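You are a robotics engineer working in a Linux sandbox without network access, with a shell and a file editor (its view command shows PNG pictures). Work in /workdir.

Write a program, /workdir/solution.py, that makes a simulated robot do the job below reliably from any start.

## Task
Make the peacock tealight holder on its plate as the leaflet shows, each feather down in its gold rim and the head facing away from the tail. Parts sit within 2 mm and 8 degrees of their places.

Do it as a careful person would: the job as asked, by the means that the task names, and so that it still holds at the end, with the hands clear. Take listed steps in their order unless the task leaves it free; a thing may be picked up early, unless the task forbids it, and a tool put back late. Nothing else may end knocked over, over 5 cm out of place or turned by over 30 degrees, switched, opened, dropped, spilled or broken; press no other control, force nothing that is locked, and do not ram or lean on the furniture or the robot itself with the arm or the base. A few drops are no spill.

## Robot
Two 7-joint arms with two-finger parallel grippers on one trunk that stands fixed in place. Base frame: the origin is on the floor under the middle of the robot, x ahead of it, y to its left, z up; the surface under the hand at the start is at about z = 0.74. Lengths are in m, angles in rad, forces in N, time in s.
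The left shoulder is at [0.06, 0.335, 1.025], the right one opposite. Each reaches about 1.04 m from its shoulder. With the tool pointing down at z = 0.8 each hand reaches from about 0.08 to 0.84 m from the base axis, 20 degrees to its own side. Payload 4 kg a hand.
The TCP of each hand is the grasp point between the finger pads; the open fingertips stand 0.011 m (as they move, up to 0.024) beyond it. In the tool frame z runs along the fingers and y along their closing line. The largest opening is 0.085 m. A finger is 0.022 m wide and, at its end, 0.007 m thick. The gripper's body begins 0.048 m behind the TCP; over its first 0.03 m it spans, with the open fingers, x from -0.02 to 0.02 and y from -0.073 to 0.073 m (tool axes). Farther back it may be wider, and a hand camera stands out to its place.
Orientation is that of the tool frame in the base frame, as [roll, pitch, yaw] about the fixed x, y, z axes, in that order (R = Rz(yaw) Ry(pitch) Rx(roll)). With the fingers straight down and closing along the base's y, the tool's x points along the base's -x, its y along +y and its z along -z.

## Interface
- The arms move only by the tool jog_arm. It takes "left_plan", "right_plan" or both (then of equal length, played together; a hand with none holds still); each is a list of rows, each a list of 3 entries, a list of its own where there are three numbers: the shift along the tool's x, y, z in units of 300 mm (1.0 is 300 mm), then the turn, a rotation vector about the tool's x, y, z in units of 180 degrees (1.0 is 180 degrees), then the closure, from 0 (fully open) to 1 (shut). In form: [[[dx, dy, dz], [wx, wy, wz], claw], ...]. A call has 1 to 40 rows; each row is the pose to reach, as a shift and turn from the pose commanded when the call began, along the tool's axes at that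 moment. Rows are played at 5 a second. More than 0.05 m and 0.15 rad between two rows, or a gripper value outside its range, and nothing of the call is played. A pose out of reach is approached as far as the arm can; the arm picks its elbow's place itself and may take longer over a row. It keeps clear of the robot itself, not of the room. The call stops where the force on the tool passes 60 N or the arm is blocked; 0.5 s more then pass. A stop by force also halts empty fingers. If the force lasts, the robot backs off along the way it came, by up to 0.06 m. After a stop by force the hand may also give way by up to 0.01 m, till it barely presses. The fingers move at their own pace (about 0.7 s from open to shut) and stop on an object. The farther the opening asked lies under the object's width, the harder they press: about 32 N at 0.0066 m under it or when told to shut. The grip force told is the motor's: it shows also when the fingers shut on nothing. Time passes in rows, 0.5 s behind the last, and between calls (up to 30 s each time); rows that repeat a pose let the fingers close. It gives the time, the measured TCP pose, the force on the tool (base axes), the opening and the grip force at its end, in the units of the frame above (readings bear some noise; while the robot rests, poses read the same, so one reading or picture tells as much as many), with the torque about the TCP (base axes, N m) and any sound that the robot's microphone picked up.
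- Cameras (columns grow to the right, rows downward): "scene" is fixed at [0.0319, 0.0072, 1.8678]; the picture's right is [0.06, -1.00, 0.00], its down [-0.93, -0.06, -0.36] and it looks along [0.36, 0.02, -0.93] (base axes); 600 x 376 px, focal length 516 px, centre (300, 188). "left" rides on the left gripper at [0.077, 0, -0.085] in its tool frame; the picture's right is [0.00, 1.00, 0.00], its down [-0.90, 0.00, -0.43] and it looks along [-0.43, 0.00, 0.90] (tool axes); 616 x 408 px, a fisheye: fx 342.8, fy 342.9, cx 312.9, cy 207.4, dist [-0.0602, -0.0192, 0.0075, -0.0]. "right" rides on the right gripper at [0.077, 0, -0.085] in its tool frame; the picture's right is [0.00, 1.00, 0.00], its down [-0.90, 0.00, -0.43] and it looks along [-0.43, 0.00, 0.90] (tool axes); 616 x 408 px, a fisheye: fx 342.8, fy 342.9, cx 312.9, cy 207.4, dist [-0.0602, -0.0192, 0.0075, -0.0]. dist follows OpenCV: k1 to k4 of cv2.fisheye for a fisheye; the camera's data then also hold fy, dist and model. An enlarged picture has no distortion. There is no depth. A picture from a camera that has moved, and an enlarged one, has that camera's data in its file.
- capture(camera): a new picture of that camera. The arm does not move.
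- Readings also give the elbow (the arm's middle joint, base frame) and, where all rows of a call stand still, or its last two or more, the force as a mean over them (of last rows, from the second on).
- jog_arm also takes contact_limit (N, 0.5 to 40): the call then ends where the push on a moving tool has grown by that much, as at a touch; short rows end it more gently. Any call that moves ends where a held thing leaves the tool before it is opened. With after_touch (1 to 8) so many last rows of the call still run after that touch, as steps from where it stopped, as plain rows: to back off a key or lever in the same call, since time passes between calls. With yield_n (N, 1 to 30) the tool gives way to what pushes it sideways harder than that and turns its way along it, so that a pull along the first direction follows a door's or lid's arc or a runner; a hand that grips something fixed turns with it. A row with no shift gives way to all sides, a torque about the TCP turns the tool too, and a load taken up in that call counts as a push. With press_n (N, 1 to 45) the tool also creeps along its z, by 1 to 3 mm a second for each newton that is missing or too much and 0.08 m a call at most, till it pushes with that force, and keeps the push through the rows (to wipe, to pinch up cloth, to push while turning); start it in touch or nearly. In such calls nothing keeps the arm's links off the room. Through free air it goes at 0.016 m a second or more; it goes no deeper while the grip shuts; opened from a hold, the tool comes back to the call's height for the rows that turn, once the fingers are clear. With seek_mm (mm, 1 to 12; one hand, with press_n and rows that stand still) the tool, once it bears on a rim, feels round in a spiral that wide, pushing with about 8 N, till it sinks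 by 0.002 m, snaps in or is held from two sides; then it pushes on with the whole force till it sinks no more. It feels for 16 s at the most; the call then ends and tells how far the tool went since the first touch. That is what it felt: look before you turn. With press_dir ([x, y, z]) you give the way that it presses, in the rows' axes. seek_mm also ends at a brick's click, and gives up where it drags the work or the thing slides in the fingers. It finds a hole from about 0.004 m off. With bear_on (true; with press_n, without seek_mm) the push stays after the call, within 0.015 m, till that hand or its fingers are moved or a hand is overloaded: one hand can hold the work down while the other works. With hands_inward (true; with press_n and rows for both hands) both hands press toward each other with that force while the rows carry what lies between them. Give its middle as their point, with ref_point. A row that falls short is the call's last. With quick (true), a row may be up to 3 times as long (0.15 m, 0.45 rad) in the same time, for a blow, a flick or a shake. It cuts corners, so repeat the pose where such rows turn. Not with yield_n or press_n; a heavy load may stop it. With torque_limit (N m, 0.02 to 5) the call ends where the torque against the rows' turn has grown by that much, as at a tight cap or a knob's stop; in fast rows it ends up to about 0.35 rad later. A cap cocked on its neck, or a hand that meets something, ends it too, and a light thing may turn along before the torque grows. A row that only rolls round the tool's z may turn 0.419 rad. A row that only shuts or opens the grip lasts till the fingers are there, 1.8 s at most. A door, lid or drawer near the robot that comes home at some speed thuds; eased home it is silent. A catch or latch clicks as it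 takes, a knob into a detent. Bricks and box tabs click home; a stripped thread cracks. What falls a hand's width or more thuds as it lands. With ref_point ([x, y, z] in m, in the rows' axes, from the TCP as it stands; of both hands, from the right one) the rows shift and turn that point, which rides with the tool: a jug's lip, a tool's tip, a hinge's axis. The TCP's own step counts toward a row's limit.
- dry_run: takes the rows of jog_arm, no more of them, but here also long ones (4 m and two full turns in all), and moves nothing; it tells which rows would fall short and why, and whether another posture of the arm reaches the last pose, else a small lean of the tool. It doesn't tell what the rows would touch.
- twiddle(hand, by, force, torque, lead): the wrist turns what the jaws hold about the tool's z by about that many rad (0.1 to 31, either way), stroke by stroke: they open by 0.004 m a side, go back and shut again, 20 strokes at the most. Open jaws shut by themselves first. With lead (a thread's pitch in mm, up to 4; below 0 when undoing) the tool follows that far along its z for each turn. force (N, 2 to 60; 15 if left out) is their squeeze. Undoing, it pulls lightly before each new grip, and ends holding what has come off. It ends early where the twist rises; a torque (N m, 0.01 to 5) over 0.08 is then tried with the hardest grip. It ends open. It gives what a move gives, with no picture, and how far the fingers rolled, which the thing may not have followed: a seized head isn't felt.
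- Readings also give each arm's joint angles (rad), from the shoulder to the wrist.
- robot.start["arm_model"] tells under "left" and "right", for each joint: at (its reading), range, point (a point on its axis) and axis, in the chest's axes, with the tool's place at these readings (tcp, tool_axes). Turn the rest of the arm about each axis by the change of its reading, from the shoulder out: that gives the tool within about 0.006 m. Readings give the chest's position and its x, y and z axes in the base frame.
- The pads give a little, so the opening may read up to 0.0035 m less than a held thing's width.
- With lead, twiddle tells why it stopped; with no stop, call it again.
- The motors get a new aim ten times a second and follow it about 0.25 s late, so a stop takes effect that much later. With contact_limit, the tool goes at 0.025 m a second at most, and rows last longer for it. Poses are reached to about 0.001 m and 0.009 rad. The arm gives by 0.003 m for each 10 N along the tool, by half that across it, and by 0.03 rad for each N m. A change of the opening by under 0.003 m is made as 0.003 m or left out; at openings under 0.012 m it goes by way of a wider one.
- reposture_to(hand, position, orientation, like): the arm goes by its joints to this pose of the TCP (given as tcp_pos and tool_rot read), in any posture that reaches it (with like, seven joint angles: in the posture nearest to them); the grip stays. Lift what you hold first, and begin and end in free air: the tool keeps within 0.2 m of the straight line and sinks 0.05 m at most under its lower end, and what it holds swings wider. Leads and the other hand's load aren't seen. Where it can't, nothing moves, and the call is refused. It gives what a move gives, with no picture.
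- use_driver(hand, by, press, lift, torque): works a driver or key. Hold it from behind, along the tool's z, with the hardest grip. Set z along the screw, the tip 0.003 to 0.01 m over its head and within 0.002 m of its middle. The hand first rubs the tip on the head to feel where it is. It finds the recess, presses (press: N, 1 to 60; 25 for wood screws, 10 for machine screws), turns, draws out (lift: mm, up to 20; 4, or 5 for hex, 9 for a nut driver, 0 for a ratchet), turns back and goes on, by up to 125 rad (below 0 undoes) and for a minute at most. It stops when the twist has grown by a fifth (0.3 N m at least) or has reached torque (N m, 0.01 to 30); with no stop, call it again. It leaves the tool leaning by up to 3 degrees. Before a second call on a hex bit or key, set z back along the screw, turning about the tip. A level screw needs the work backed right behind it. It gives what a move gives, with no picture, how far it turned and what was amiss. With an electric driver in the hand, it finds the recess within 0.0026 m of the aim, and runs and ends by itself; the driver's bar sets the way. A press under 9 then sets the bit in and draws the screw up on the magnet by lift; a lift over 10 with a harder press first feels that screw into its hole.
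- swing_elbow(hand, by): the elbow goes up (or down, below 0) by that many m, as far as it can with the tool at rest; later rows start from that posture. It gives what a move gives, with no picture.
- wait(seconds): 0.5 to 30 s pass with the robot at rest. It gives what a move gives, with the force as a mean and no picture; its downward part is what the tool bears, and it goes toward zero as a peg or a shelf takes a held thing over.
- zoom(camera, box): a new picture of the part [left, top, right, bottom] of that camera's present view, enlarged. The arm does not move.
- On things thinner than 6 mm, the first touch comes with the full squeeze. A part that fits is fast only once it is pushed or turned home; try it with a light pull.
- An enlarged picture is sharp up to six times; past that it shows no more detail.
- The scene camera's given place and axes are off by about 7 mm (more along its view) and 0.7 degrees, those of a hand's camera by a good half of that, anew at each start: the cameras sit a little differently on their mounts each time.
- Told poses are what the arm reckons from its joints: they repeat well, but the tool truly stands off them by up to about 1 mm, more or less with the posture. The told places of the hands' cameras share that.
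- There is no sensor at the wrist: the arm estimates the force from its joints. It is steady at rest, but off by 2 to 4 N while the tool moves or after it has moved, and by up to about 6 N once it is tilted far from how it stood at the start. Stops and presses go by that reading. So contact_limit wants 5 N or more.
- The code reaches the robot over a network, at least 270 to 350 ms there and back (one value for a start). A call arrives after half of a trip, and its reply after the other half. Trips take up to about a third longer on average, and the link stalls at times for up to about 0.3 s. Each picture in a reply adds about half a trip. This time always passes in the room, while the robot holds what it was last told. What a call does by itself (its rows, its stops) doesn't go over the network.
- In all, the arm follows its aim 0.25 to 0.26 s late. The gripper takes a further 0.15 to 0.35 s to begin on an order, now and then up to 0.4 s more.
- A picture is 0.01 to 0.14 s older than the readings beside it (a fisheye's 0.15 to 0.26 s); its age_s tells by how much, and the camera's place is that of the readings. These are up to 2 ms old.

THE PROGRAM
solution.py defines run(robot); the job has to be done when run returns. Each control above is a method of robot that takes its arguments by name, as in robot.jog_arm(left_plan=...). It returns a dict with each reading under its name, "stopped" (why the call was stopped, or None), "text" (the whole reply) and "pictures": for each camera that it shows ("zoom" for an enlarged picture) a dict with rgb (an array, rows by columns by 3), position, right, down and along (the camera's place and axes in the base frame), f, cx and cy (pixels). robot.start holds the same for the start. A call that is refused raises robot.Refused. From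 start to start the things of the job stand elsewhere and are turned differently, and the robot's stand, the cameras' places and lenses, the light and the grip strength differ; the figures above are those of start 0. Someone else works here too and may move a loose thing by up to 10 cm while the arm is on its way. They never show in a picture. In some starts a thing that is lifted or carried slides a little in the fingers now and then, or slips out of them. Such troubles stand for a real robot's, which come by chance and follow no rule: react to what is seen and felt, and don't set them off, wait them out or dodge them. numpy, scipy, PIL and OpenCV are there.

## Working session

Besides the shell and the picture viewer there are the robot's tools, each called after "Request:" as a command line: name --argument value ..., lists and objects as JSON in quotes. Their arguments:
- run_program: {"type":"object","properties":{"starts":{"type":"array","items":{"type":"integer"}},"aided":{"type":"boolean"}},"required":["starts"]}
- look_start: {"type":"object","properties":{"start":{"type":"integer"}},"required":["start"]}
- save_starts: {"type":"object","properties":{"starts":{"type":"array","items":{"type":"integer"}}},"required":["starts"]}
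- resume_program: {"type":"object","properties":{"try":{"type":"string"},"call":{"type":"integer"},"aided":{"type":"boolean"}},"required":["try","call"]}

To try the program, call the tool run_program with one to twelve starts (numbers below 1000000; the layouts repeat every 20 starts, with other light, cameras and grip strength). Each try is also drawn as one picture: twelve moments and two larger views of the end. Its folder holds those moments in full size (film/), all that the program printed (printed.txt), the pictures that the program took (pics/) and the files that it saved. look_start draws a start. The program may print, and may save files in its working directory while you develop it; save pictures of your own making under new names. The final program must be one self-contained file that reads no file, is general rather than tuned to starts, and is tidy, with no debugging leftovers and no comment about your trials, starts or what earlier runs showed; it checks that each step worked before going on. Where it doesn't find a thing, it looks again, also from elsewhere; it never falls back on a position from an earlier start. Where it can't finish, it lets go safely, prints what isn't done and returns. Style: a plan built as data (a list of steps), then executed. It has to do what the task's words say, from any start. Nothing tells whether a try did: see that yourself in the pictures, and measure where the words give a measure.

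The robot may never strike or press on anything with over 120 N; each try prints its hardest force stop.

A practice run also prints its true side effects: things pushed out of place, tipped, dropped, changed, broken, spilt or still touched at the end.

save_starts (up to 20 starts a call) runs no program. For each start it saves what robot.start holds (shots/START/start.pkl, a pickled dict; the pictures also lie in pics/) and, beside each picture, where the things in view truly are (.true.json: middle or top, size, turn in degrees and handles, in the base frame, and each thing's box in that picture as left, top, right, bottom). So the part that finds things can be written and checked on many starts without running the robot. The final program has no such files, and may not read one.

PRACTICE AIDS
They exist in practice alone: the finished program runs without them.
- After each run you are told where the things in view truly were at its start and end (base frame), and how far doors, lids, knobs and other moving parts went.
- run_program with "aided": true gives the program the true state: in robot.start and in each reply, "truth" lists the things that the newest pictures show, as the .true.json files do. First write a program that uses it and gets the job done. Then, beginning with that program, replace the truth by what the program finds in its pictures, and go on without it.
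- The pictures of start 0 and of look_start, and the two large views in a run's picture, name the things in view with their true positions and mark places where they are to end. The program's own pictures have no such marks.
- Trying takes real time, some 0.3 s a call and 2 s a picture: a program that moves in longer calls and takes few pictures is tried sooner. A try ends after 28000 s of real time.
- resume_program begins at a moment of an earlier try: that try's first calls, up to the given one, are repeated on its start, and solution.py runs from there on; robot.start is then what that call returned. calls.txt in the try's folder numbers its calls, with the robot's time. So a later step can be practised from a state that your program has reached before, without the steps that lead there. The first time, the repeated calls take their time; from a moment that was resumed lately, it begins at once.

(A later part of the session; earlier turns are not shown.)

```bash
cd /workdir && cat src/40_arm.py src/80_builder.py
```

```text
# ---------------------------------------------------------------- the arms

class Chain:
    """Kinematics of one arm, from the model in robot.start."""

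    def __init__(self, start, side):
        model = start["arm_model"][side]
        chest = pose(np.array(start["chest axes"]).T, start["chest position"])
        self.zero = np.array(model["at"])
        self.limits = np.array(model["range"])
        self.points = moved(chest, model["point"])
        self.axes = unit(np.array(model["axis"]) @ chest[:3, :3].T)
        self.tool = chest @ pose(Rotation.from_matrix(np.array(model["tool_axes"]).T).as_matrix(), model["tcp"])
        self.shoulder, self.pole = self.points[1], moved(chest, (-0.05, 0, 0))
        self.wall = -0.6        # the y of the wall on the robot's right; a cautious guess until the table has been seen
        self.shunned = []       # postures that the robot lately failed to get to

    def skeleton(self, joints):
        """The tool's pose, and a point and the direction of each joint's axis."""
        T, points, axes = np.eye(4), np.empty((7, 3)), np.empty((7, 3))
        for i, (point, axis) in enumerate(zip(self.points, self.axes)):
            points[i], axes[i] = T[:3, :3] @ point + T[:3, 3], T[:3, :3] @ axis
            rotation = spin(axis * (joints[i] - self.zero[i]))
            T = T @ pose(rotation, point - rotation @ point)
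        return T @ self.tool, points, axes

    def forward(self, joints):
        """The tool's pose and the Jacobian."""
        T, points, axes = self.skeleton(joints)
        return T, np.vstack([np.cross(axes, T[:3, 3] - points).T, axes.T])

    def room(self, joints):
        """The spare room between the links and the wall, the other arm, the camera's pole and their own shoulder."""
        T, points, _ = self.skeleton(joints)
        hand = np.linspace(points[5], backed(T, 0.08)[:3, 3], 4)[:, :2]
        links = np.vstack([np.linspace(points[1], points[3], 6)[:, :2], np.linspace(points[3], points[5], 7)[:, :2], hand])
        uprights = ((links, self.shoulder[:2] * (1, -1), 0.2), (links, self.pole[:2], 0.15), (hand, self.shoulder[:2], 0.18))
        return min(links[:, 1].min() - self.wall - 0.065,
                   *(np.linalg.norm(part - upright, axis=1).min() - needed for part, upright, needed in uprights))

    def converge(self, joints, goal):
        joints = joints.copy()
        for _ in range(30):
            T, jacobian = self.forward(joints)
            error = np.r_[goal[:3, 3] - T[:3, 3], cv2.Rodrigues(goal[:3, :3] @ T[:3, :3].T)[0].ravel()]
            if span(error) < 1e-4:
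                return (joints + np.pi) % (2 * np.pi) - np.pi
            jacobian[:, 2] = 0
            step = jacobian.T @ np.linalg.solve(jacobian @ jacobian.T + 1e-4 * np.eye(6), error)
            joints += step * min(1.0, 0.5 / np.abs(step).max())
        return None

    def allows(self, joints, least_room=0.0):
        """Whether a posture keeps off the joints' limits and the robot itself."""
        within = ((joints > self.limits[:, 0] + 0.05) & (joints < self.limits[:, 1] - 0.05)).all() and joints[3] > 0.25
        return bool(within and self.room(joints) > least_room)

    def reaches(self, goal):
        """Whether the pose has a posture that is worth trying."""
        joints = self.solve(goal)
        return joints is not None and all(np.abs(joints - other).max() > 0.25 for other in self.shunned[-4:])

    def solve(self, goal):
        """An elbow-up posture for the pose, away from joint limits, singularities and the robot itself, or None."""
        wrist = moved(goal, [0, 0, -0.31]) - self.shoulder
        if not 0.29 < span(wrist) < 0.725:
            return None
        for swivel in (0.0, 0.35, -0.35, 0.7, -0.7):
            joints = np.array([0.0, 0.6, swivel, 1.5, 0.0, 1.1, 0.0])
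            T = self.forward(joints)[0]
            bearing = heading(wrist) - heading(T[:3, 3] - self.shoulder)
            joints[0] = ((bearing + np.pi) % (2 * np.pi) - np.pi) * np.sign(self.axes[0, 2])
            T, jacobian = self.forward(joints)
            joints[6] = heading(T[:3, :3].T @ goal[:3, 0]) * np.sign(jacobian[3:, 6] @ T[:3, 2])
            joints = self.converge(joints, goal)
            if joints is None:
                continue
            slack = np.minimum(joints - self.limits[:, 0], self.limits[:, 1] - joints)
            if slack.min() > 0.12 and slack[6] > 0.2 and joints[3] > 0.35 and joints[5] > 0.3 and abs(joints[4]) < 2.0:
                if self.room(joints) > 0:
                    return joints
        return None


class Arm:
    """One arm with its gripper and hand camera."""

    def __init__(self, robot, side):
        self.robot, self.side = robot, side
        self.chain = Chain(robot.start, side)
        self.lens = Lens()
        self.closure = 0.0
        self.load = None
        self.snags = 0          # how many ways in a row it could not follow
        self.bias = np.zeros(3)     # from where the tool reads to where its camera's place puts it
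        self.read(robot.start)
        self.aim = self.tcp

    def read(self, reply):
        told = {name[len(self.side) + 1:]: value for name, value in reply.items() if name.startswith(self.side + "_")}
        self.tcp = pose(Rotation.from_euler("xyz", told["tool_rot"]).as_matrix(), told["tcp_pos"] + self.bias)
        self.joints = np.array(told["joint angles"])
        self.opening = told["gripper_width"]
        self.squeeze = told["gripper_force"]
        self.stopped = reply["stopped"]

    def arrive(self, reply, goal):
        """Takes in a move's reply; says whether the move ran to its end."""
        self.read(reply)
        done = not self.stopped and span(self.tcp[:3, 3] - goal[:3, 3]) < 6 * MM
        self.aim = goal if done else self.tcp
        return done

    def hop(self, goal, joints, splits=2):
        """Goes by the joints to the pose, in the posture given; a refused move is tried in halves."""
        try:
            reply = self.robot.reposture_to(
                hand=self.side, position=(goal[:3, 3] - self.bias).tolist(), like=joints.tolist(),
                orientation=Rotation.from_matrix(goal[:3, :3]).as_euler("xyz").tolist())
        except self.robot.Refused as refusal:
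            if not splits:
                raise Trouble(f"the {self.side} arm cannot go there: {refusal}") from None
            middle = (self.joints + joints) / 2
            return self.hop(self.chain.forward(middle)[0], middle, splits - 1) and self.hop(goal, joints, splits - 1)
        return self.arrive(reply, goal)

    def glide(self, goal, pace=0.03, rest=0, **options):
        """Goes in a straight line to the pose, in rows no longer than pace."""
        way = untwist(inv(self.aim) @ goal)
        count = int(np.clip(np.ceil(max(span(way[:3]) / pace, span(way[3:]) / 0.1)), 1, 40 - rest))
        shares = np.r_[np.arange(1, count + 1) / count, np.ones(rest)]
        rows = [[(way[:3] * s / 0.3).tolist(), (way[3:] * s / np.pi).tolist(), self.closure] for s in shares]
        try:
            reply = self.robot.jog_arm(**{self.side + "_plan": rows}, **options)
        except self.robot.Refused as refusal:
            raise Trouble(f"the {self.side} arm cannot go there: {refusal}") from None
        return self.arrive(reply, goal)

    def raise_elbow(self):
        try:
            self.read(self.robot.swing_elbow(hand=self.side, by=0.2))
        except self.robot.Refused as refusal:
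            raise Trouble(f"the {self.side} elbow cannot be raised: {refusal}") from None

    def set_opening(self, opening, rest=1):
        closure = float(np.clip(1 - opening / FULL_OPENING, 0, 1))
        if closure != self.closure:
            self.closure = closure
            self.glide(self.aim, rest=rest)

    @property
    def gripping(self):
        """Whether the fingers, which are never told to shut fully, press on something."""
        return self.squeeze > 1.0

    def extent(self):
        """Points on the hand and on what it holds, in the tool frame."""
        load = [moved(self.load.pose, self.load.kind.body)] if self.load else []
        return np.vstack([hand_points(self.opening), finger_points(self.opening, 0)] + load)

    def look(self, point=None, radius=0.0):
        """A picture of the ball of that radius round the point, or a wide one."""
        box, distance = WIDE_BOX, 1.06 * (moved(self.aim, CAMERA[:3, 3])[2] - TABLE_GUESS)
        if point is not None:
            q = moved(inv(self.aim @ CAMERA @ self.lens.mount), point)
            off = np.arctan2(span(q[:2]), q[2])
            middle = np.array([313, 207]) + 343 * off * (1 - 0.06 * off ** 2 - 0.02 * off ** 4) * unit(q[:2])
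            middle = np.clip(middle, 20, (596, 388))
            half = max(343 * np.arctan2(radius, span(q)), 35)
            box, distance = np.clip(np.r_[middle - half, middle + half], 0, (616, 408, 616, 408)), q[2]
        reply = self.robot.zoom(camera=self.side, box=[int(v) for v in box])
        view = View(reply["pictures"]["zoom"], self.lens, self.opening, distance)
        error = view.tool[:3, 3] - self.tcp[:3, 3]
        self.bias, self.aim, self.tcp = self.bias + error, shift(*error) @ self.aim, shift(*error) @ self.tcp
        return view


# ---------------------------------------------------------------- doing the work

LOOKOUT_HEIGHT = 1.09
PARKING = {"left": (0.33, 0.52), "right": (0.33, -0.58)}
LOOKOUTS = {"left": ((0.30, 0.33), (0.52, 0.33), (0.52, 0.06), (0.30, 0.06)),
            "right": ((0.30, -0.44), (0.52, -0.44), (0.52, -0.18), (0.30, -0.18))}
TOUCH = 7.0             # N
SQUEEZE = 9 * MM        # how far under a part's width the fingers are told to close
ATTEMPTS = 16


class Builder:
    """Moves one arm at a time while the other is parked."""

    def __init__(self, robot):
        self.arms = [Arm(robot, side) for side in ("left", "right")]
        self.world = World()
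        self.picks = defaultdict(list)  # slot -> the tool's poses at which a part was taken for it
        self.puzzles = []               # the arm and the spot of each close look that told nothing

    # ---- moving

    def travel(self, arm, goal):
        for other in self.arms:
            if other is not arm:
                self.park(other)
        self.arm = arm
        self.follow(arm, goal)

    def park(self, arm):
        x, y = PARKING[arm.side]
        goal = tool_down((x, max(y, arm.chain.wall + 0.08), LOOKOUT_HEIGHT), -np.sign(y) * np.pi / 2)
        if span(arm.aim[:3, 3] - goal[:3, 3]) > 0.01:
            self.follow(arm, goal)

    def follow(self, arm, goal):
        """Takes the arm to the pose; where that fails, the next try goes another way or to another pose."""
        try:
            for T, joints in route(arm, goal, self.world.relief()):
                if not (arm.glide(T) if joints is None else arm.hop(T, joints)):
                    raise Trouble(f"the {arm.side} arm was stopped on its way: {arm.stopped or 'it fell short'}")
            arm.snags = 0
        except Trouble:
            self.check_load(arm)
            arm.snags += 1
            arm.chain.shunned += [joints for joints in [arm.chain.solve(goal)] if joints is not None]
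            arm.raise_elbow()
            raise

    def by_turn(self):
        """The arms, the one at work first."""
        return sorted(self.arms, key=lambda arm: arm is not self.arm)

    # ---- getting to know the table

    def look_around(self):
        """Wide views of the whole table."""
        views = []
        for arm in self.by_turn():
            for x, y in LOOKOUTS[arm.side]:
                poses = (tool_down((x, y, LOOKOUT_HEIGHT), np.pi + swing) for swing in (0, 0.3, -0.3, 0.6, -0.6))
                lookout = next(filter(arm.chain.reaches, poses), None)
                if lookout is not None:
                    self.travel(arm, lookout)
                    arm.set_opening(FULL_OPENING)
                    views.append(arm.look())
        return views

    def survey(self, views):
        """Finds the furniture, the plate and the loose things anew."""
        world = self.world
        world.find_furniture(views)
        for arm in self.arms:
            arm.chain.wall = moved(world.mat, (0, -MAT_HALF[1] - WALL_BEYOND_MAT, 0))[1]
        if not world.find_plate(views):
            raise Trouble("the plate was not found")
        world.things = [thing for thing in world.things if thing.pose is not None]
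        for view in views:
            world.notice(view)

    def get_ready(self):
        """Surveys the table and calibrates both hand cameras."""
        world = self.world
        for arm in self.arms:
            arm.glide(raised(arm.aim, max(LOOKOUT_HEIGHT - arm.aim[2, 3], 0)))
        views = balanced(self.look_around(), WORK_AREA + UP * world.felt)
        world.find_furniture(views)
        views = balanced(views, moved(world.mat, FELT.points))
        self.survey(views)
        heights = {arm: self.calibrate(arm) for arm in self.by_turn()}
        world.plate[2, 3] = np.mean(list(heights.values()))
        world.table = world.plate[2, 3] - PLATE_THICKNESS - MAT_THICKNESS
        for arm, height in heights.items():
            arm.lens.lift += world.plate[2, 3] - height
        world.find_furniture(views)
        for thing in [thing for thing in world.things if thing.kind is HEAD]:
            if thing in world.things:
                self.examine(thing)

    def calibrate(self, arm):
        """Calibrates an arm's camera on the plate; gives the height of the plate as that arm has it."""
        world, views = self.world, []
        for side, slant in ((2.0, (0.3, 0)), (np.pi, (0.15, 0)), (-2.0, (0.3, 0))):
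            middle = moved(world.plate, (0.025, 0, 0))
            poses = viewpoints(arm, middle, [slant], 0.28, world.relief(), side)
            if poses:
                self.travel(arm, poses[0])
                views.append(arm.look(middle, 0.15))
        if len(views) < 2:
            raise Trouble(f"the {arm.side} arm cannot look at the plate")
        plate, misfit = calibrate(arm.lens, views, arm.look(arm.aim[:3, 3], 0.085), world.plate)
        if misfit > 6:
            raise Trouble("the views of the plate do not agree")
        world.plate = raised(plate, world.plate[2, 3] - plate[2, 3])
        return plate[2, 3]

    def track_plate(self, views, reach=5 * MM, unseen=False, covered=()):
        """Brings the plate's pose up to date; says whether it is about where it was, or unseen if too little of it shows.

        Two views also tell how far off the camera's height is, and are corrected for that.
        """
        world, load = self.world, self.arm.load

        def hidden(view):
            held = [moved(view.tool @ load.pose, piece) for piece in load.kind.pieces] if load else []
            return view.gripper() | view.cover([*held, *covered, *world.seated_bodies()], 0.6 * MM / view.cell)

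        give = (reach, reach, 2 * MM if len(views) > 1 else 1e-5, 1e-4, 1e-4, reach / 0.7)
< truncated lines 307-452 >
...      holds = BANGLE_WALL if hooked else thing.kind.holds     # squeezed as a whole, it would clamp the post
        seating, moving = grasps(thing, holds, seat, relief, tried)
        for candidates in (seating[:60], moving):
            for grasp, arm in product(candidates, self.arms):
                if options and grasp.cost > options[0][2].cost + 1:
                    break
                if not can_pick(arm, thing, grasp, relief):
                    continue
                tools = [thing.pose @ grasp.tool]
                if grasp.seats:
                    tools.append(seating_pose(arm, Load(thing.kind, grasp, inv(grasp.settled)), seat, relief))
                if tools[-1] is not None:
                    wrist = [arm.joints[6]] + [arm.chain.solve(T)[6] for T in tools]
                    options.append((grasp.cost + 0.1 * np.abs(np.diff(wrist)).sum() + 0.5 * (arm is not self.arm), arm, grasp))
            if options:
                return min(options, key=lambda option: option[0])[1:]
        return None, None

    def clear_seat(self, slot, thing):
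        """Lays aside a loose part that keeps the hand from seating this one; says whether anything seemed to."""
        world, seat = self.world, self.seat(slot)[:3, 3]
        near = [other for other in world.things if other is not thing and other.kind in PARTS
                and span((other.place - seat)[:2]) < 0.08 + other.kind.radius
                and world.body_of(other)[:, 2].max() > world.plate[2, 3] + RIM_TOP]
        grasp = near and self.choose_grasp(thing, slot, ignoring=near)[1]
        if not (grasp and grasp.seats):
            return False
        other = self.examine(min(near, key=lambda other: span((other.place - seat)[:2]) - other.kind.radius))
        if other:
            self.move_aside(other, *self.choose_grasp(other, self.slot_for(other.kind)))
        return True

    def move_aside(self, thing, arm, grasp):
        if grasp is None:
            self.drag(thing)
        else:
            self.pick(arm, thing, grasp)
            self.lay_down(arm)

    def drag(self, thing):
        """Draws a feather that the fingers cannot get round into the open, with their tips on top of it."""
        for arm in self.by_turn():
            poses = thing.kind.form == "feather" and dragging_poses(arm, thing, self.world)
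            if poses:
                self.travel(arm, raised(poses[0], 0.02))
                arm.set_opening(DRAG_OPENING)
                arm.glide(raised(poses[0], -5 * MM), pace=1.5 * MM, contact_limit=5.0)
                way = (poses[1] - poses[0])[:3, 3]
                arm.glide(shift(*way) @ arm.aim, pace=2 * MM, press_n=5.0, press_dir=(-arm.aim[2, :3]).tolist())
                arm.glide(raised(arm.aim, 0.03), pace=0.01)
                thing.place, thing.pose = thing.place + way, shift(*way) @ thing.pose
                return
        raise Trouble(f"no grasp was found for the {thing.kind.name}")

    def topple(self, thing):
        """Pushes a feather that lies on its flank over, gem up; says whether there was room for that."""
        for arm in self.by_turn():
            poses = toppling_poses(arm, thing, self.world)
            if poses:
                self.travel(arm, raised(poses[0], 0.025))
                arm.set_opening(DRAG_OPENING)
                if arm.glide(poses[0], pace=4 * MM, rest=1, contact_limit=TOUCH):
                    arm.glide(poses[1], pace=2 * MM, contact_limit=TOUCH)
                arm.glide(raised(arm.aim, 0.03), pace=0.01)
                thing.place, thing.pose = thing.place + 0.6 * (poses[1] - poses[0])[:3, 3], None
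                return True
        return False

    def nudge(self, thing):
        """Presses down a bangle that has caught on the post's edge."""
        for arm in self.by_turn():
            poses = nudging_poses(arm, thing, self.world.plate, self.world.relief(thing))
            if poses:
                self.travel(arm, raised(poses[0], 0.02))
                arm.set_opening(DRAG_OPENING)
                arm.glide(poses[0], pace=3 * MM, contact_limit=TOUCH)
                if not arm.glide(poses[1], pace=1 * MM, rest=1, contact_limit=TOUCH):
                    arm.glide(shift(*poses[1][:2, 3] - arm.aim[:2, 3]) @ arm.aim, pace=1 * MM, rest=3, press_n=5.0)
                arm.glide(raised(arm.aim, 0.03), pace=0.01)
                return
        raise Trouble(f"the {thing.kind.name} on the post cannot be reached")

    def pick(self, arm, thing, grasp):
        world, kind, width = self.world, thing.kind, grasp.hold.width
        back = standoff(kind, grasp)
        self.travel(arm, backed(thing.pose @ grasp.tool, back))
        arm.set_opening(width + 2 * grasp.gap)
        fit = fit_part(world, kind, [arm.look(thing.place, kind.radius + 0.015)], thing.pose, 5 * MM, give=SLIDING)
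        if fit.support < min(CONVINCING, thing.support / 2):
            raise Trouble(f"the {kind.name} is no longer where it was")
        tool = fit.pose @ grasp.tool
        arm.glide(backed(tool, back - 12 * MM))
        reached = arm.glide(tool, pace=3 * MM, contact_limit=TOUCH)
        if reached:
            arm.set_opening(max(width - SQUEEZE, 1.5 * MM))
            if arm.stopped:
                arm.glide(arm.aim, rest=1)
        if not reached or not (arm.gripping and arm.opening < width + 3.5 * MM):
            arm.set_opening(width + 2 * grasp.gap)
            arm.glide(backed(arm.aim, back))
            raise Trouble(f"the fingers did not close on the {kind.name}")
        missed = inv(arm.tcp) @ fit.pose @ grasp.tool
        held = shift(missed[0, 3], 0, missed[2, 3]) @ inv(grasp.settled)
        arm.load = Load(kind, grasp, held, held)
        world.forget(thing)
        if grasp.seats:
            seen = measure_load(arm.load, arm.look(thing.place, 0.06), search=True)
            if seen.support > CERTAIN:
                arm.load.pose = arm.load.taken = seen.pose
        below = world.relief().gap(moved(fit.pose, kind.body), WIDE)
        way = UP + fit.pose[:3, 2] * kind.is_ring       # a leaning bangle is drawn away from what it leans on
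        arm.glide(shift(*way / way[2] * (22 * MM - min(below, 0))) @ arm.aim, pace=0.01)
        self.check_load(arm)

    def check_load(self, arm):
        """Makes sure that the hand still holds its part; if not, notes where that fell."""
        load = arm.load
        if load and arm.stopped:
            arm.glide(arm.aim, rest=2)
        if load and not arm.gripping:
            arm.load = None
            place = moved(arm.tcp @ load.pose, load.kind.middle)
            self.world.things.append(Thing(load.kind, np.r_[place[:2], self.world.ground(place) + 7 * MM], sightings=2))
            raise Trouble(f"the {load.kind.name} slipped out of the fingers")

    def watch_load(self, arm, slot):
        """Takes a picture round the held part and measures how it sits in the fingers."""
        load = arm.load
        view = arm.look(moved(arm.aim @ load.pose, load.kind.middle), 0.06)
        seen = measure_load(load, view, 0.0 if slot.drop else self.world.plate[2, 3] + slot.entry + 1.5 * MM)
        slid = moved(seen.pose, load.kind.middle) - moved(load.taken, load.kind.middle)
        if seen.support < CONVINCING or abs(slid[0]) > 1 * MM:
            arm.glide(raised(arm.aim, 0.015), pace=0.005)
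            self.check_load(arm)
            raise Trouble(f"the {load.kind.name} has moved in the fingers")
        load.pose = seen.pose
        return view

    # ---- putting down

    def line_up(self, arm, slot, height):
        """Brings the held part to a height over its seat; says whether the plate was seen where it should be."""
        for n, tolerance in enumerate(np.array([0.3, 0.45, 0.55, 0.65, 0.75]) * MM):
            view = self.watch_load(arm, slot)
            if not self.track_plate([view], (2.5 if n else 5) * MM, unseen=n > 0):
                return False
            part, seat = view.tool @ arm.load.pose, self.target(slot)
            if slot.kind.form == "round":
                seat = pose(upright(part)[:3, :3], seat[:3, 3])
            goal = raised(seat, height)
            off = untwist(inv(goal) @ part)
            if span(off[:2]) < tolerance and abs(off[2]) < 1.5 * MM and span(off[3:]) < 1.5 * DEG:
                break
            arm.glide(goal @ inv(part) @ arm.aim, pace=0.01, rest=1)
            self.check_load(arm)
        return True

    def insert(self, arm, slot):
        """Lowers the held part into its seat; says whether it got there."""
        world, depth = self.world, slot.entry - slot.seat[2, 3] - slot.drop
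        for _ in range(4):
            tool = seating_pose(arm, arm.load, self.target(slot), world.relief(), -0.5 * MM)
            if tool is None:
                return False
            self.travel(arm, raised(tool, depth + 25 * MM))
            if not self.line_up(arm, slot, depth + 3 * MM):
                arm.glide(raised(arm.aim, 0.04))
                self.refind_plate(arm)
                continue
            height = (arm.tcp @ arm.load.pose)[2, 3] - self.target(slot)[2, 3]
            arm.glide(raised(arm.aim, -height - 0.3 * MM), pace=1.2 * MM, contact_limit=TOUCH)
            self.check_load(arm)
            if (arm.tcp @ arm.load.pose)[2, 3] - self.target(slot)[2, 3] < max(1.5 * MM, depth - 6 * MM):
                return True
            arm.glide(raised(arm.aim, 0.02), pace=0.005)
        return False

    def let_go(self, arm):
        """Opens the fingers a little and draws them clear; gives the part as a loose thing."""
        load, arm.load = arm.load, None
        T = arm.tcp @ load.pose
        if load.kind.is_ring:
            arm.set_opening(load.grasp.hold.width - 2 * MM, rest=4)     # it springs back round before it falls
        arm.set_opening(load.grasp.hold.width + 2 * load.kind.gaps[-1])
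        level = angle_between(T[:3, 2], UP) < 15 * DEG
        if not level:
            arm.glide(drawn_aside(arm.aim), pace=0.004)
        arm.glide(backed(arm.aim, standoff(load.kind, load.grasp)), pace=0.01)
        thing = Thing(load.kind, moved(T, load.kind.middle), T if level else None, sightings=2)
        self.world.things.append(thing)
        return thing

    def lay_down(self, arm):
        """Lays the held part on the felt, as nearly upright as the hand can, where an arm can take it on."""
        world, kind = self.world, arm.load.kind
        seat = self.seat(self.slot_for(kind))

        def reaches(other, point):
            return any(other.chain.reaches(tool_down(point + 0.03 * UP, side)) for side in (2.0, -2.0))

        spots = free_spots(world, kind, seat[:3, 3])
        placers = [other for other in self.arms if reaches(other, seat[:3, 3])] or self.arms
        handy = [spot for spot in spots if any(reaches(other, spot) for other in placers)]
        tool = laying_pose(arm, handy[:8], world.relief())
        if tool is None:
            tool = laying_pose(arm, spots, world.relief())
        if tool is None:
            raise Trouble(f"no place was found to lay the {kind.name} down")
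        self.travel(arm, raised(tool, 0.03))
        arm.glide(raised(tool, 8 * MM), pace=0.005, contact_limit=TOUCH)
        arm.glide(tool, pace=1.5 * MM, contact_limit=TOUCH)
        self.check_load(arm)
        self.let_go(arm)

    # ---- checking

    def inspect(self, slot, thing=None):
        """Looks at the slot; gives the part that is there, if any, and notes it as seated or as loose."""
        world, kind = self.world, slot.kind
        world.seated.pop(slot, None)
        for _ in range(2):
            views = self.look_closely(moved(self.seat(slot), kind.middle), 0.065)
            if self.track_plate(views, covered=[moved(self.seat(slot), kind.body)]):
                break
            self.refind_plate(self.arm)
        fit = fit_seated(world, slot, views, self.seat(slot))
        found = Thing(kind, moved(fit.pose, kind.middle), fit.pose, support=fit.support)
        if fit.support > CONVINCING and kind.form == "feather":
            found.pose = face_up(found, views)
        telling = fit.support > CONVINCING and found.pose is not None
        self.note_look(self.seat(slot)[:3, 3], telling)
        if not telling:
            return None
        world.forget(thing)
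        world.add(found)
        if slot.holds(inv(world.plate) @ found.pose):
            world.forget(found)
            world.seated[slot] = inv(world.plate) @ found.pose
        return found

    def review(self):
        """Checks that everything seated so far, and not covered by a later part, is still in its place."""
        world = self.world
        self.refind_plate(self.arm)
        views = self.look_closely(moved(world.plate, (0.025, 0, 0.01)), 0.14, ((0.4, 0.2), (0.2, -0.2)))
        self.track_plate(views)
        for slot in list(world.seated):
            covered = any(span((other.seat - slot.seat)[:2, 3]) < 1 * MM and other.seat[2, 3] > slot.seat[2, 3]
                          for other in world.seated)
            if not covered:
                fit = fit_seated(world, slot, views, world.plate @ world.seated[slot])
                if fit.support < CONVINCING or not slot.holds(inv(world.plate) @ fit.pose):
                    self.inspect(slot)

    # ---- one step

    def attempt(self, slot):
        """Takes a part and seats it, or does what makes that possible in the next attempt."""
        thing = self.find(slot)
        if slot in self.world.seated:
            return
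        self.examine_neighbours(thing)
        thing.failures += 1
        tilt = angle_between(thing.pose[:3, 2], UP) / DEG
        if slot.kind.is_ring and self.is_at(slot, thing) and tilt < 30 and thing.failures % 4:
            self.nudge(thing)
            return
        if slot.kind.form == "feather" and 75 < tilt < 105 and thing.failures % 2 and self.topple(thing):
            return
        arm, grasp = self.choose_grasp(thing, slot)
        seats = grasp is not None and grasp.seats
        if not seats and self.clear_seat(slot, thing):
            return
        if grasp is not None:
            self.picks[slot].append(thing.pose @ grasp.tool)
        if not seats:
            self.move_aside(thing, arm, grasp)
            return
        self.pick(arm, thing, grasp)
        if self.insert(arm, slot):
            self.inspect(slot, self.let_go(arm))
        else:
            self.lay_down(arm)
            self.refind_plate(arm)
            self.world.notice(arm.look())

    def free_hands(self):
        """Puts down whatever a hand still holds."""
        for arm in self.arms:
            try:
                self.check_load(arm)
                if arm.load:
                    self.lay_down(arm)
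            except Trouble:
                if arm.load:
                    drop = self.world.relief().gap(moved(arm.tcp, arm.extent()), NEAR)
                    arm.glide(raised(arm.aim, -drop), pace=0.004, contact_limit=TOUCH)
                    self.let_go(arm)
```

```bash
cd /workdir && cat src/00_top.py src/60_grasp.py src/70_plan.py src/90_run.py; ls runs/044_start303 runs/043_start303; cat runs/044_start303/printed.txt
```

```text
"""Builds the peacock tealight holder with two arms and their hand cameras.

The program surveys the table, calibrates each hand camera on the plate and on its own
fingers, and then works through PLAN. Every part goes through the same loop until a
picture shows it seated: find it, choose a grasp, lift it, measure it in the fingers, and
either put it in its place or lay it down so that the next grasp is a better one.
"""
from collections import defaultdict
from dataclasses import dataclass, field
from functools import cached_property
from itertools import product

import cv2
import numpy as np
from scipy.optimize import least_squares
from scipy.spatial import ConvexHull
from scipy.spatial.transform import Rotation

MM = 0.001
DEG = np.pi / 180
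UP = np.array([0.0, 0.0, 1.0])


class Trouble(Exception):
    """An attempt did not work out; the step looks again and tries anew."""


SETBACKS = (Trouble, ValueError, cv2.error)     # the last two come from pictures that yield no usable geometry


# ---------------------------------------------------------------- grasps

DRAG_OPENING = 3 * MM
LEANS = np.array([50, 43, 35, 20, 0]) * DEG     # how far the tool may lean to lay a part down, the best first


@dataclass
class Grasp:
    hold: Hold
    tool: np.ndarray        # the tool's pose in the part's frame
    settled: np.ndarray     # the same once the fingers have squared the part up
    gap: float              # between each open pad and the part
    cost: float
    seats: bool             # whether it is meant to seat the part, or only to move it


@dataclass
class Load:
    """What a hand holds."""
    kind: Kind
    grasp: Grasp
    pose: np.ndarray        # in the tool frame, as last seen
    taken: np.ndarray = None    # the same, as the fingers closed

    def clearance(self, relief, tool):
        return clearance(relief, tool, self.grasp.hold.width, self.kind.gaps[-1])


def clearance(relief, tool, width, gap):
    """How far the hand, with the fingers anywhere between open and closed, stays clear of things."""
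    return min(relief.gap(moved(tool, finger_points(width, gap)), NEAR),
               relief.gap(moved(tool, hand_points(width + 2 * gap)), WIDE) - 2 * MM)


def standoff(kind, grasp):
    """How far the tool draws back from a grasp to be clear of the part."""
    return fingertip(grasp.hold.width) - moved(inv(grasp.tool), kind.body)[:, 2].min() + 18 * MM


def laid(held, limit):
    """The tool's turn that has its part as nearly upright as a lean within the limit allows."""
    back = unit(np.cross(held[:3, 2], -UP)) * max(lean(held) - limit, 0)
    return pose(spin(back) @ held[:3, :3])


def pinches(kind, hold, frame):
    """Where the tool, turned as the frame, may stand on the hold without snagging, and over how many mm its pads bear there."""
    tips = lattice(np.arange(-6, 7, 3), (0,), np.arange(-8, 12.1, 1)) * MM
    line, body = (moved(inv(frame), points) - tips[:, None] for points in (hold.line, kind.body))
    bearing = ((np.abs(line[..., 0]) < PAD_HALF_WIDTH - 2 * MM) & (line[..., 2] < -0.4 * MM)).sum(1)
    x, y, z = np.abs(body[..., 0]), np.abs(body[..., 1]) - hold.width / 2, body[..., 2]
    snags = (x < 13 * MM) & (z < 0) & (1.5 * MM < y) & (y < 25 * MM)
    snags |= (x < 22 * MM) & ((z < -36 * MM) & (y > -4 * MM) | (z < -43 * MM - fingertip(hold.width)))
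    usable = np.isfinite(looseness(bearing)) & ~snags.any(1)
    return tips[usable] - (0, 0, fingertip(hold.width)), bearing[usable]


def looseness(bearing):
    """What it costs to have the pads bear over only so many mm."""
    return np.where(bearing >= 4, 1.5 * np.maximum(6 - bearing, 0) - 0.3 * np.minimum(bearing, 9), np.inf)


def tightness(gaps, least, ample):
    """What it costs to pass things so closely."""
    return np.where(gaps > least, 2 * np.maximum(ample - gaps, 0) / MM, np.inf)


def grasps(thing, holds, seat, relief, tried):
    """The grasps on a thing where it lies, cheapest first: those that can seat it, and those that can move it.

    A grasp costs more from a direction that has been tried on it more than once.
    """
    kind, seating, moving = thing.kind, [], []
    for hold, side, pitch in product(holds, (1, -1), swings(10)):
        y = side * hold.axis
        z = spin(y * pitch) @ unit(hold.line[0] - hold.line[-1])
        frame = pose(np.c_[np.cross(y, z), y, z], hold.line.mean(0))
        if lean(thing.pose @ frame) > 66 * DEG:
            continue
        places, bearing = pinches(kind, hold, frame)
        if not len(places):
            continue
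        costs = (hold.cost + hold.fussy * abs(pitch) / DEG + np.abs(places[:, 0]) / (4 * MM)
                 + lean(thing.pose @ frame) / (30 * DEG))
        fingers = finger_points(hold.width, kind.gaps[-1]) + places[:, None]
        up = laid(frame, LEANS[0])[2, :3]
        fall = (moved(inv(frame), kind.body) @ up).min() - (fingers @ up).min(1)
        toppling = max(lean(frame) - 45 * DEG, 0) / (2 * DEG) + tightness(-fall, -np.inf, 1 * MM)
        uses = [(moving, lean(frame) / (30 * DEG) + toppling)]
        glancing = angle_between(moved(frame, CAMERA[:3, 3] - UP * 0.02), UP)
        if holds is kind.holds and lean(frame) < 52 * DEG and glancing < 62 * DEG:
            gaps = relief.gap(moved(seat @ frame, fingers), NEAR)
            uses.append((seating, (lean(frame) + max(glancing - 40 * DEG, 0)) / (8 * DEG) + tightness(gaps, 0.9 * MM, 1.5 * MM)))
        for (narrowing, gap), roll in product(enumerate(kind.gaps), np.array([0, 12, -12]) * DEG):
            rolled = frame @ turn("x", roll)
            gaps = relief.gap(moved(thing.pose @ rolled, finger_points(hold.width, gap) + places[:, None]), NEAR)
            repeats = sum(angle_between((thing.pose @ rolled)[:3, 2], way) < 7 * DEG for way in tried)
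            picking = (costs + 3 * narrowing + abs(roll) / (4 * DEG) + 3 * max(repeats - 1, 0)
                       + tightness(gaps, 0.8 * MM, 2.5 * MM) + looseness(bearing - abs(roll) * hold.width / 2 / MM))
            for found, extra in uses:
                best = (picking + extra).argmin()
                if np.isfinite(picking[best] + extra[best]):
                    place = shift(*places[best])
                    found.append(Grasp(hold, rolled @ place, frame @ place, gap, picking[best] + extra[best], found is seating))
    return [sorted(found, key=lambda grasp: grasp.cost) for found in (seating, moving)]


def can_pick(arm, thing, grasp, relief):
    tool, back = thing.pose @ grasp.tool, standoff(thing.kind, grasp)
    return (all(clearance(relief, backed(tool, part), grasp.hold.width, grasp.gap) > 0.5 * MM for part in np.linspace(0, back, 5))
            and all(map(arm.chain.reaches, (tool, backed(tool, back), raised(tool, 0.03)))))


def tips_on(tool, point):
    """The tool, turned as it is, with the lowest of its closed fingertips on the point."""
    tips = moved(tool, finger_points(DRAG_OPENING, 0))
    return shift(*point - tips[tips[:, 2] < tips[:, 2].min() + 1 * MM].mean(0)) @ tool


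def dragging_poses(arm, thing, world):
    """The tool's poses on top of a hemmed-in or distant part, before and after drawing it into the open; or None."""
    relief, body = world.relief(thing), moved(thing.pose, thing.kind.body)
    top = np.r_[thing.place[:2], body[:, 2].max()]
    home = unit((arm.chain.shoulder - top) * (1, 1, 0))

    def is_free(way):
        return (all(relief.gap(body + way * share, 0) > -2.5 * MM for share in (0.25, 0.5, 0.75, 1))
                and moved(inv(world.mat), thing.place + way)[0] > -MAT_HALF[0] - TABLE_BEFORE_MAT + 12 * MM)

    def merit(way):
        room = sum(relief.gap(body + way, margin) > -2.5 * MM for margin in np.arange(2, 26, 2) * MM)
        return room + unit(way) @ home * (span(top - arm.chain.shoulder) > 0.7)

    for slant, way in product((0, 20 * DEG, 35 * DEG), sorted(filter(is_free, circle(0.025, n=16)), key=merit, reverse=True)):
        turns = [pose(spin(np.cross(UP, home) * slant)) @ tool_down(top, heading(arm.aim[:3, 0]) + swing) for swing in swings(15)]
        tools = (tips_on(turned, top + way * share) for share in (0, 0.15, 0.3) for turned in turns)
        options = ([tool, shift(*way) @ tool, raised(tool, 0.02)] for tool in tools)
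        poses = handiest(arm, (poses for poses in options
                               if all(clearance(relief, T, DRAG_OPENING, 0) > 2.5 * MM for T in poses)))
        if poses:
            return poses[:2]
    return None


def toppling_poses(arm, thing, world):
    """The tool's poses before and after pushing a feather from its flank onto its back; None without level felt to fall on."""
    relief, body = world.relief(thing), moved(thing.pose, thing.kind.body)
    way, height = unit(-thing.pose[:3, 2] * (1, 1, 0)), np.ptp(thing.kind.body[:, 1])
    if (any(world.ground(thing.place + way * far) != world.felt for far in (-10 * MM, height + 15 * MM))
            or any(relief.gap(body + way * height * share, 0) < -2.5 * MM for share in (0.25, 0.5, 0.75, 1))):
        return None
    face = np.r_[moved(thing.pose, 2 * thing.kind.middle * UP)[:2], world.felt + height - 3 * MM + fingertip(DRAG_OPENING)]
    ends = [face + way * (far - DRAG_OPENING / 2 - PAD_THICKNESS) for far in (-3 * MM, height / 2 + 6 * MM)]
    options = ([tool_down(end, heading(way) + side) for end in ends] for side in (np.pi / 2, -np.pi / 2))
    return handiest(arm, (poses for poses in options if all(clearance(relief, T, DRAG_OPENING, 0) > 0.5 * MM for T in poses)))


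def nudging_poses(arm, thing, plate, relief):
    """The tool's poses over the high side of a bangle that has caught on the post, and after pressing that side down."""
    top = moved(thing.pose, thing.kind.body)[:, 2].max() + 1 * MM
    high = unit(-thing.pose[:3, 2] * (1, 1, 0))
    ends = (np.r_[thing.place[:2], top] + 27 * MM * high, plate[:3, 3] + UP * (POST_TOP + 1.5 * MM) + 30 * MM * high)
    options = ([tool_down(end + UP * fingertip(DRAG_OPENING), heading(high) + swing) for end in ends] for swing in swings(45))
    return handiest(arm, (poses for poses in options if all(clearance(relief, T, DRAG_OPENING, 0) > 0 for T in poses)))


def seating_pose(arm, load, seat, relief, least=0.5 * MM):
    """A clear pose of the tool that has its load in the seat, or None; round parts may be turned any way."""
    turns = [0.0]
    if load.kind.form == "round":
        turns = heading(arm.aim[:3, 0]) - heading((seat @ inv(load.pose))[:3, 0]) + swings(15)
    tools = (seat @ turn("z", angle) @ inv(load.pose) for angle in turns)
    poses = handiest(arm, ([tool, raised(tool, 0.06)] for tool in tools if load.clearance(relief, tool) > least))
    return poses[0] if poses else None


def free_spots(world, kind, near):
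    """Spots on the felt with room for a part and the hand, the best first."""
    relief, inset = world.relief(), MAT_HALF - kind.radius - 12 * MM
    spots = moved(world.mat, lattice(*[np.arange(-half, half, 0.01) for half in inset], (0,)))
    room = sum((relief.gap(spots[:, None], kind.radius + margin) > -1 * MM) for margin in np.array([2, 8, 14, 20, 30, 40]) * MM)
    edge = (inset - np.abs(moved(inv(world.mat), spots)[:, :2])).min(1)
    costs = np.linalg.norm(spots - near, axis=1) - 0.07 * room - 3 * np.minimum(edge, 0.04)
    chosen = []
    for spot in spots[room > 0][np.argsort(costs[room > 0])]:
        if all(span(spot - other) > 0.05 for other in chosen):
            chosen.append(spot)
    return chosen


def drawn_aside(tool):
    """The tool moved level toward where it leans, from under a part that it has let go."""
    return pose(None, unit(-tool[:3, 2] * (1, 1, 0)) * 0.022) @ tool


def laying_pose(arm, spots, relief):
    """A clear pose of the tool that has its load on one of the spots, as nearly upright as can be; or None."""
    load, held = arm.load, inv(arm.load.pose)
    fingers = finger_points(load.grasp.hold.width, load.kind.gaps[-1])
    for limit, spot in product(dict.fromkeys(np.minimum(LEANS, lean(held))), spots):
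        leaning = laid(held, limit)
        part = moved(leaning @ load.pose, load.kind.body)
        lowest = min(part[:, 2].min(), moved(leaning, fingers)[:, 2].min() - 0.7 * MM)
        leaning = shift(*-part.mean(0)[:2], -lowest) @ leaning
        tools = (shift(*spot) @ turn("z", angle) @ leaning
                 for angle in heading(arm.aim[:3, 0]) - heading(leaning[:3, 0]) + swings(30))
        options = ([tool, drawn_aside(tool), raised(tool, 0.04)] for tool in tools)
        poses = handiest(arm, (poses for poses in options if all(load.clearance(relief, T) > 0.5 * MM for T in poses)))
        if poses:
            return poses[0]
    return None


# ---------------------------------------------------------------- the plan

@dataclass(frozen=True, eq=False)
class Slot:
    """One step of the leaflet: a part and its place, in the plate's frame."""
    kind: Kind
    where: str
    seat: np.ndarray
    entry: float                # the height of the edge that the part has to pass
    drop: float = 0.0           # how far above its seat the fingers have to let it go
    holder: "Slot" = None       # the part that it stands in

    def __str__(self):
        return f"{self.kind.name} {self.where}"

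    def holds(self, T):
        """Whether a part at this pose, in the plate's frame, sits in its place."""
        off = inv(self.seat) @ T
        askew = 0.0 if self.kind.form == "round" else abs(heading(off[:3, 0]))
        middle = moved(off, self.kind.middle) - self.kind.middle
        return (span(middle[:2]) < 1.8 * MM and -2.5 * MM < middle[2] < 1.8 * MM
                and angle_between(off[:3, 2], UP) < 5.5 * DEG and askew < 6 * DEG)


CUP_SLOT = Slot(CUP, "in the post", shift(z=POST_FLOOR), POST_TOP)
PLAN = [
    *[Slot(GREEN, f"in inner rim {n + 1}", INNER_RIMS[n], RIM_TOP) for n in range(5)],
    *[Slot(TEAL, f"in outer rim {n + 1}", OUTER_RIMS[n], RIM_TOP) for n in (0, 2, 4, 6)],
    *[Slot(BLUE, f"in outer rim {n + 1}", OUTER_RIMS[n], RIM_TOP) for n in (1, 3, 5)],
    *[Slot(kind, f"number {n + 1} on the post", shift(z=10 * n * MM), POST_TOP, POST_TOP + (1.5 - 10 * n) * MM)
      for n, kind in enumerate((PURPLE_BANGLE, GOLD_BANGLE, PURPLE_BANGLE))],
    CUP_SLOT,
    Slot(TEALIGHT, "in the cup", shift(z=POST_FLOOR + CUP_FLOOR), POST_FLOOR + CUP_HEIGHT, holder=CUP_SLOT),
    Slot(HEAD, "in its socket", SOCKET, SOCKET_TOP),
]


def persist(action, what):
    """Tries an action a few times; says whether it went through."""
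    for _ in range(3):
        try:
            action()
            return True
        except SETBACKS as trouble:
            print(f"{what}: {trouble}")
    return False


def execute(builder, plan):
    """Works on the first step that is not done, until a last look finds all of them done."""
    seated, attempts = builder.world.seated, dict.fromkeys(plan, 0)
    while len(seated) < len(plan):
        slot = next(slot for slot in plan if slot not in seated)
        attempts[slot] += 1
        if attempts[slot] > ATTEMPTS:
            return
        try:
            builder.attempt(slot)
        except SETBACKS as trouble:
            print(f"{slot}: {trouble}")
            persist(builder.free_hands, "letting go")
        if len(seated) == len(plan):
            persist(builder.review, "the last look")


def run(robot):
    builder = Builder(robot)
    if persist(builder.get_ready, "the survey"):
        execute(builder, PLAN)
    for arm in builder.by_turn():
        persist(lambda: builder.park(arm), "parking")
    undone = [str(slot) for slot in PLAN if slot not in builder.world.seated]
    print("Not done: " + "; ".join(undone) if undone else "The peacock tealight holder is finished.")
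runs/043_start303:
calls.txt
film
film.png
pics
printed.txt
solution.py

runs/044_start303:
calls.txt
film
film.png
printed.txt
solution.py
None | 194.7
left [0.3132, 0.0046, 0.7902] [3.138, 0.696, -2.15] 0.0155 0.4 [-1.9, -0.1, -2.5]
right [0.3307, -0.58, 1.0906] [-3.141, 0.0, 1.571] 0.0853 0.0 [1.8, 0.6, -0.7]
[]
```

```bash
cd /workdir && sed -n 45,66p runs/043_start303/calls.txt | cut -c1-300; cat runs/043_start303/printed.txt; echo; cat runs/043_start313/printed.txt; cat dev/trace.py; cat dev/tw.sh
```

```text
45 167.5 s zoom
46 169.8 s reposture_to
47 170.1 s zoom
48 170.8 s zoom
49 175.7 s reposture_to
50 179.2 s reposture_to
51 185.3 s reposture_to
52 187.4 s jog_arm
53 187.7 s zoom
54 188.9 s jog_arm
55 191.0 s jog_arm
56 193.2 s jog_arm
57 194.7 s jog_arm
58 195.8 s jog_arm
59 199.3 s reposture_to
60 201.5 s jog_arm
61 201.9 s zoom
62 203.9 s reposture_to
63 204.2 s zoom
64 204.8 s zoom
65 207.2 s reposture_to
66 207.5 s zoom
small green feather in inner rim 1: the small green feather slipped out of the fingers
small green feather in inner rim 5: no small green feather was found
small green feather in inner rim 5: no small green feather was found
small green feather in inner rim 5: no small green feather was found
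small green feather in inner rim 5: no small green feather was found
small green feather in inner rim 5: no small green feather was found
small green feather in inner rim 5: no small green feather was found
small green feather in inner rim 5: no small green feather was found
small green feather in inner rim 5: no small green feather was found
small green feather in inner rim 5: no small green feather was found
small green feather in inner rim 5: no small green feather was found
small green feather in inner rim 5: no small green feather was found
small green feather in inner rim 5: no small green feather was found
small green feather in inner rim 5: no small green feather was found
small green feather in inner rim 5: no small green feather was found
small green feather in inner rim 5: no small green feather was found
small green feather in inner rim 5: no small green feather was found
Not done: small green feather in inner rim 5; large teal feather in outer rim 1; large teal feather in outer rim 3; large teal feather in outer rim 5; large teal feather in outer rim 7; large blue feather in outer rim 2; large blue feather in outer rim 4; large blue feather in outer rim 6; purple bangle number 1 on the post; gold bangle number 2 on the post; purple bangle number 3 on the post; candle cup in the post; tealight in the cup; peacock head in its socket

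large teal feather in outer rim 5: the large teal feather is no longer where it was
gold bangle number 2 on the post: the gold bangle on the post cannot be reached
purple bangle number 3 on the post: the purple bangle slipped out of the fingers
large blue feather in outer rim 4: the large blue feather slipped out of the fingers
large blue feather in outer rim 4: the large blue feather slipped out of the fingers
large blue feather in outer rim 4: the large blue feather slipped out of the fingers
small green feather in inner rim 2: the small green feather has moved in the fingers
small green feather in inner rim 2: the side with the gem could not be told
large teal feather in outer rim 1: the large teal feather slipped out of the fingers
The peacock tealight holder is finished.


# ---- development tracing (not part of the program)
import pickle, time, traceback, functools
np.set_printoptions(suppress=True, linewidth=220, precision=1)
LOG, LINES, CLOCK = [], [], [0.0]
def rpy(T): return np.r_[T[:3,3]*1000,np.degrees(Rotation.from_matrix(T[:3,:3]).as_euler('xyz'))]
def say(*a): LINES.append(f"[{len(LOG):4d} {CLOCK[0]:6.0f}] "+' '.join(str(x) for x in a))
class Recorder:
    def __init__(s, robot): s.robot, s.start, s.Refused = robot, robot.start, robot.Refused
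    def __getattr__(s, name):
        def call(**k):
            try: r = getattr(s.robot, name)(**k)
            except s.robot.Refused as e:
                LOG.append((name, k, str(e))); say('REFUSED', name, e); raise
            q = dict(r); q['pictures'] = {c: {a: b for a, b in p.items() if a != 'rgb'} for c, p in r.get('pictures', {}).items()}
            LOG.append((name, k, q)); CLOCK[0] = r.get('time', CLOCK[0])
            if r.get('stopped'): say('STOPPED', name, r['stopped'])
            return r
        return call
def wrap(owner, name, show):
    f = owner[name] if isinstance(owner, dict) else getattr(owner, name)
    @functools.wraps(f)
    def g(*a, **k):
        t0 = time.process_time()
        try: r = f(*a, **k)
        except Trouble as e:
            say(name, 'TROUBLE', e); raise
        try: m = show(r, *a, **k)
        except Exception as e: m = f'(trace error {e!r})'
        if m is not None: say(name, m, '(%.1fs)' % (time.process_time()-t0) if time.process_time()-t0 > 3 else '')
        return r
    if isinstance(owner, dict): owner[name] = g
    else: setattr(owner, name, g)
def th(t): return None if t is None else f"{t.kind.name} {rpy(t.pose) if t.pose is not None else t.place*1000} s{t.support:.2f} n{t.sightings}"
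def gr(g): return f"w{g.hold.width*1000:.0f} gap{g.gap*1000:.1f} lean{lean(g.settled)/DEG:.0f} cost{g.cost:.1f} {rpy(g.tool)}"
G = globals()
_align = align
LAST = []
def align(*a, **k):
    f = _align(*a, **k); LAST.append((a[3], f)); del LAST[:-6]; return f
def lastfit(i): s, f = LAST[i]; return f"s{f.support:.2f}/{f.expected} d{rpy(inv(s)@f.pose)}"
wrap(Builder, 'survey', lambda r, b, v: f"plate {rpy(b.world.plate)} mat {rpy(b.world.mat)} leaflet {rpy(b.world.leaflet)} grey {[a.lens.grey for a in b.arms]}\n" + '\n'.join('      '+th(t) for t in b.world.things))
wrap(G, 'calibrate', lambda r, lens, *a: f"{rpy(r[0])} misfit {r[1]:.1f} mount {untwist(lens.mount)*1000}")
wrap(Builder, 'examine', lambda r, b, t: f"{b.arm.side} {th(t)} -> {th(r)} " + (f"mid {r.place*1000} "+truth(r.place) if r else ''))
wrap(Builder, 'choose_grasp', lambda r, b, t, s, **k: f"{'IGNORING ' if k else ''}{r[0].side} {'seat' if r[1].seats else 'move'} {gr(r[1])} tool {rpy(t.pose@r[1].tool)}" if r[0] else 'none')
wrap(Builder, 'drag', lambda r, b, t: th(t))
wrap(Builder, 'pick', lambda r, b, a, t, g: f"opening {a.opening*1000:.1f} F {a.squeeze} load {rpy(inv(a.load.pose))}")
def truth(p, T=np.eye(4)):
    r = LOG[-1][2] if LOG and not isinstance(LOG[-1][2], str) else {}
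    ts = r.get('truth'); ts = ts.get('things') if isinstance(ts, dict) else ts
    if not ts: return ''
    t = min(ts, key=lambda t: span(np.array(t['centre'])-p)+('plate' in t['name']))
    return f"TRUE {t['name'][:12]} {moved(inv(T),t['centre'])*1000} yaw{t['yaw']-heading(T[:3,0])/DEG:.0f} tilt{t['tilt']}"
def ml(r, l, v, *a, **k):
    m = moved(r.pose, l.kind.middle)
    return f"s{r.support:.2f} d{(m-moved(l.taken,l.kind.middle))[:2]*1000} yaw{untwist(inv(l.taken)@r.pose)[5]/DEG:.1f} mid {m*1000} " + truth(moved(v.tool, m), v.tool)
wrap(G, 'measure_load', ml)
wrap(Builder, 'track_plate', lambda r, b, *a, **k: f"{r} {lastfit(-1)}")
def lu(r, b, a, s, h): return f"{r} off {rpy(inv(b.target(s))@a.tcp@a.load.pose)} aim-tcp {(a.aim-a.tcp)[:3,3]*1000}"
wrap(Builder, 'line_up', lu)
wrap(Builder, 'insert', lambda r, b, a, s: f"{r} off {rpy(inv(b.target(s))@a.tcp@a.load.pose)}")
wrap(Builder, 'topple', lambda r, b, t: f"{r} {th(t)}")
wrap(Builder, 'nudge', lambda r, b, t: th(t))
wrap(Builder, 'inspect', lambda r, b, s, t=None: f"{s}: {s in b.world.seated} " + (str(rpy(inv(b.world.plate@s.seat)@r.pose)) if r else 'NONE') + ' ' + ' '.join('%.2f' % f.support for _, f in LAST) + ' ' + truth(moved(b.seat(s), s.kind.middle), b.seat(s)))
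wrap(Builder, 'clear_seat', lambda r, b, s, t: r or None)
wrap(Builder, 'lay_down', lambda r, b, a: th(b.world.things[-1]))
wrap(Builder, 'refind_plate', lambda r, b, a: rpy(b.world.plate))
wrap(Builder, 'review', lambda r, b: len(b.world.seated))
wrap(Builder, 'attempt', lambda r, b, s: f"==== {s} {s in b.world.seated}")
wrap(G, 'route', lambda r, a, g, rel: f"{a.side} {len(r)} legs" if len(r) > 3 else None)
_run = run
def run(robot):
    t0 = time.time()
    try: _run(Recorder(robot))
    except Exception:
        say(traceback.format_exc()); print(traceback.format_exc()[-1500:])
    finally:
        print('calls', len(LOG), 'sim', round(CLOCK[0]), 'cpu', round(time.process_time()), 'real', round(time.time()-t0))
        if 'REPLAY' not in G:
            st = dict(robot.start); st.pop('pictures', None)
            pickle.dump(dict(start=st, log=LOG), open('log.pkl', 'wb'))
            open('trace.txt', 'w').write('\n'.join(LINES)+'\n')
#!/bin/bash
# tw.sh run from to [width]: all trace lines in a range of calls
grep -v "^      " /workdir/runs/$1/trace.txt | awk -F'[][ ]+' -v a=$2 -v b=$3 '$2>=a && $2<=b' | grep -v "insert TROUBLE\|attempt TROUBLE\|calibrate\|survey" | sed 's/  */ /g; s/small green feather/green/g; s/large \(teal\|blue\) feather/\1/g; s/examine \(\w*\).*->/ex \1/; s/measure_load/ml/; s/track_plate/tp/' | cut -c1-${4:-150}
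```

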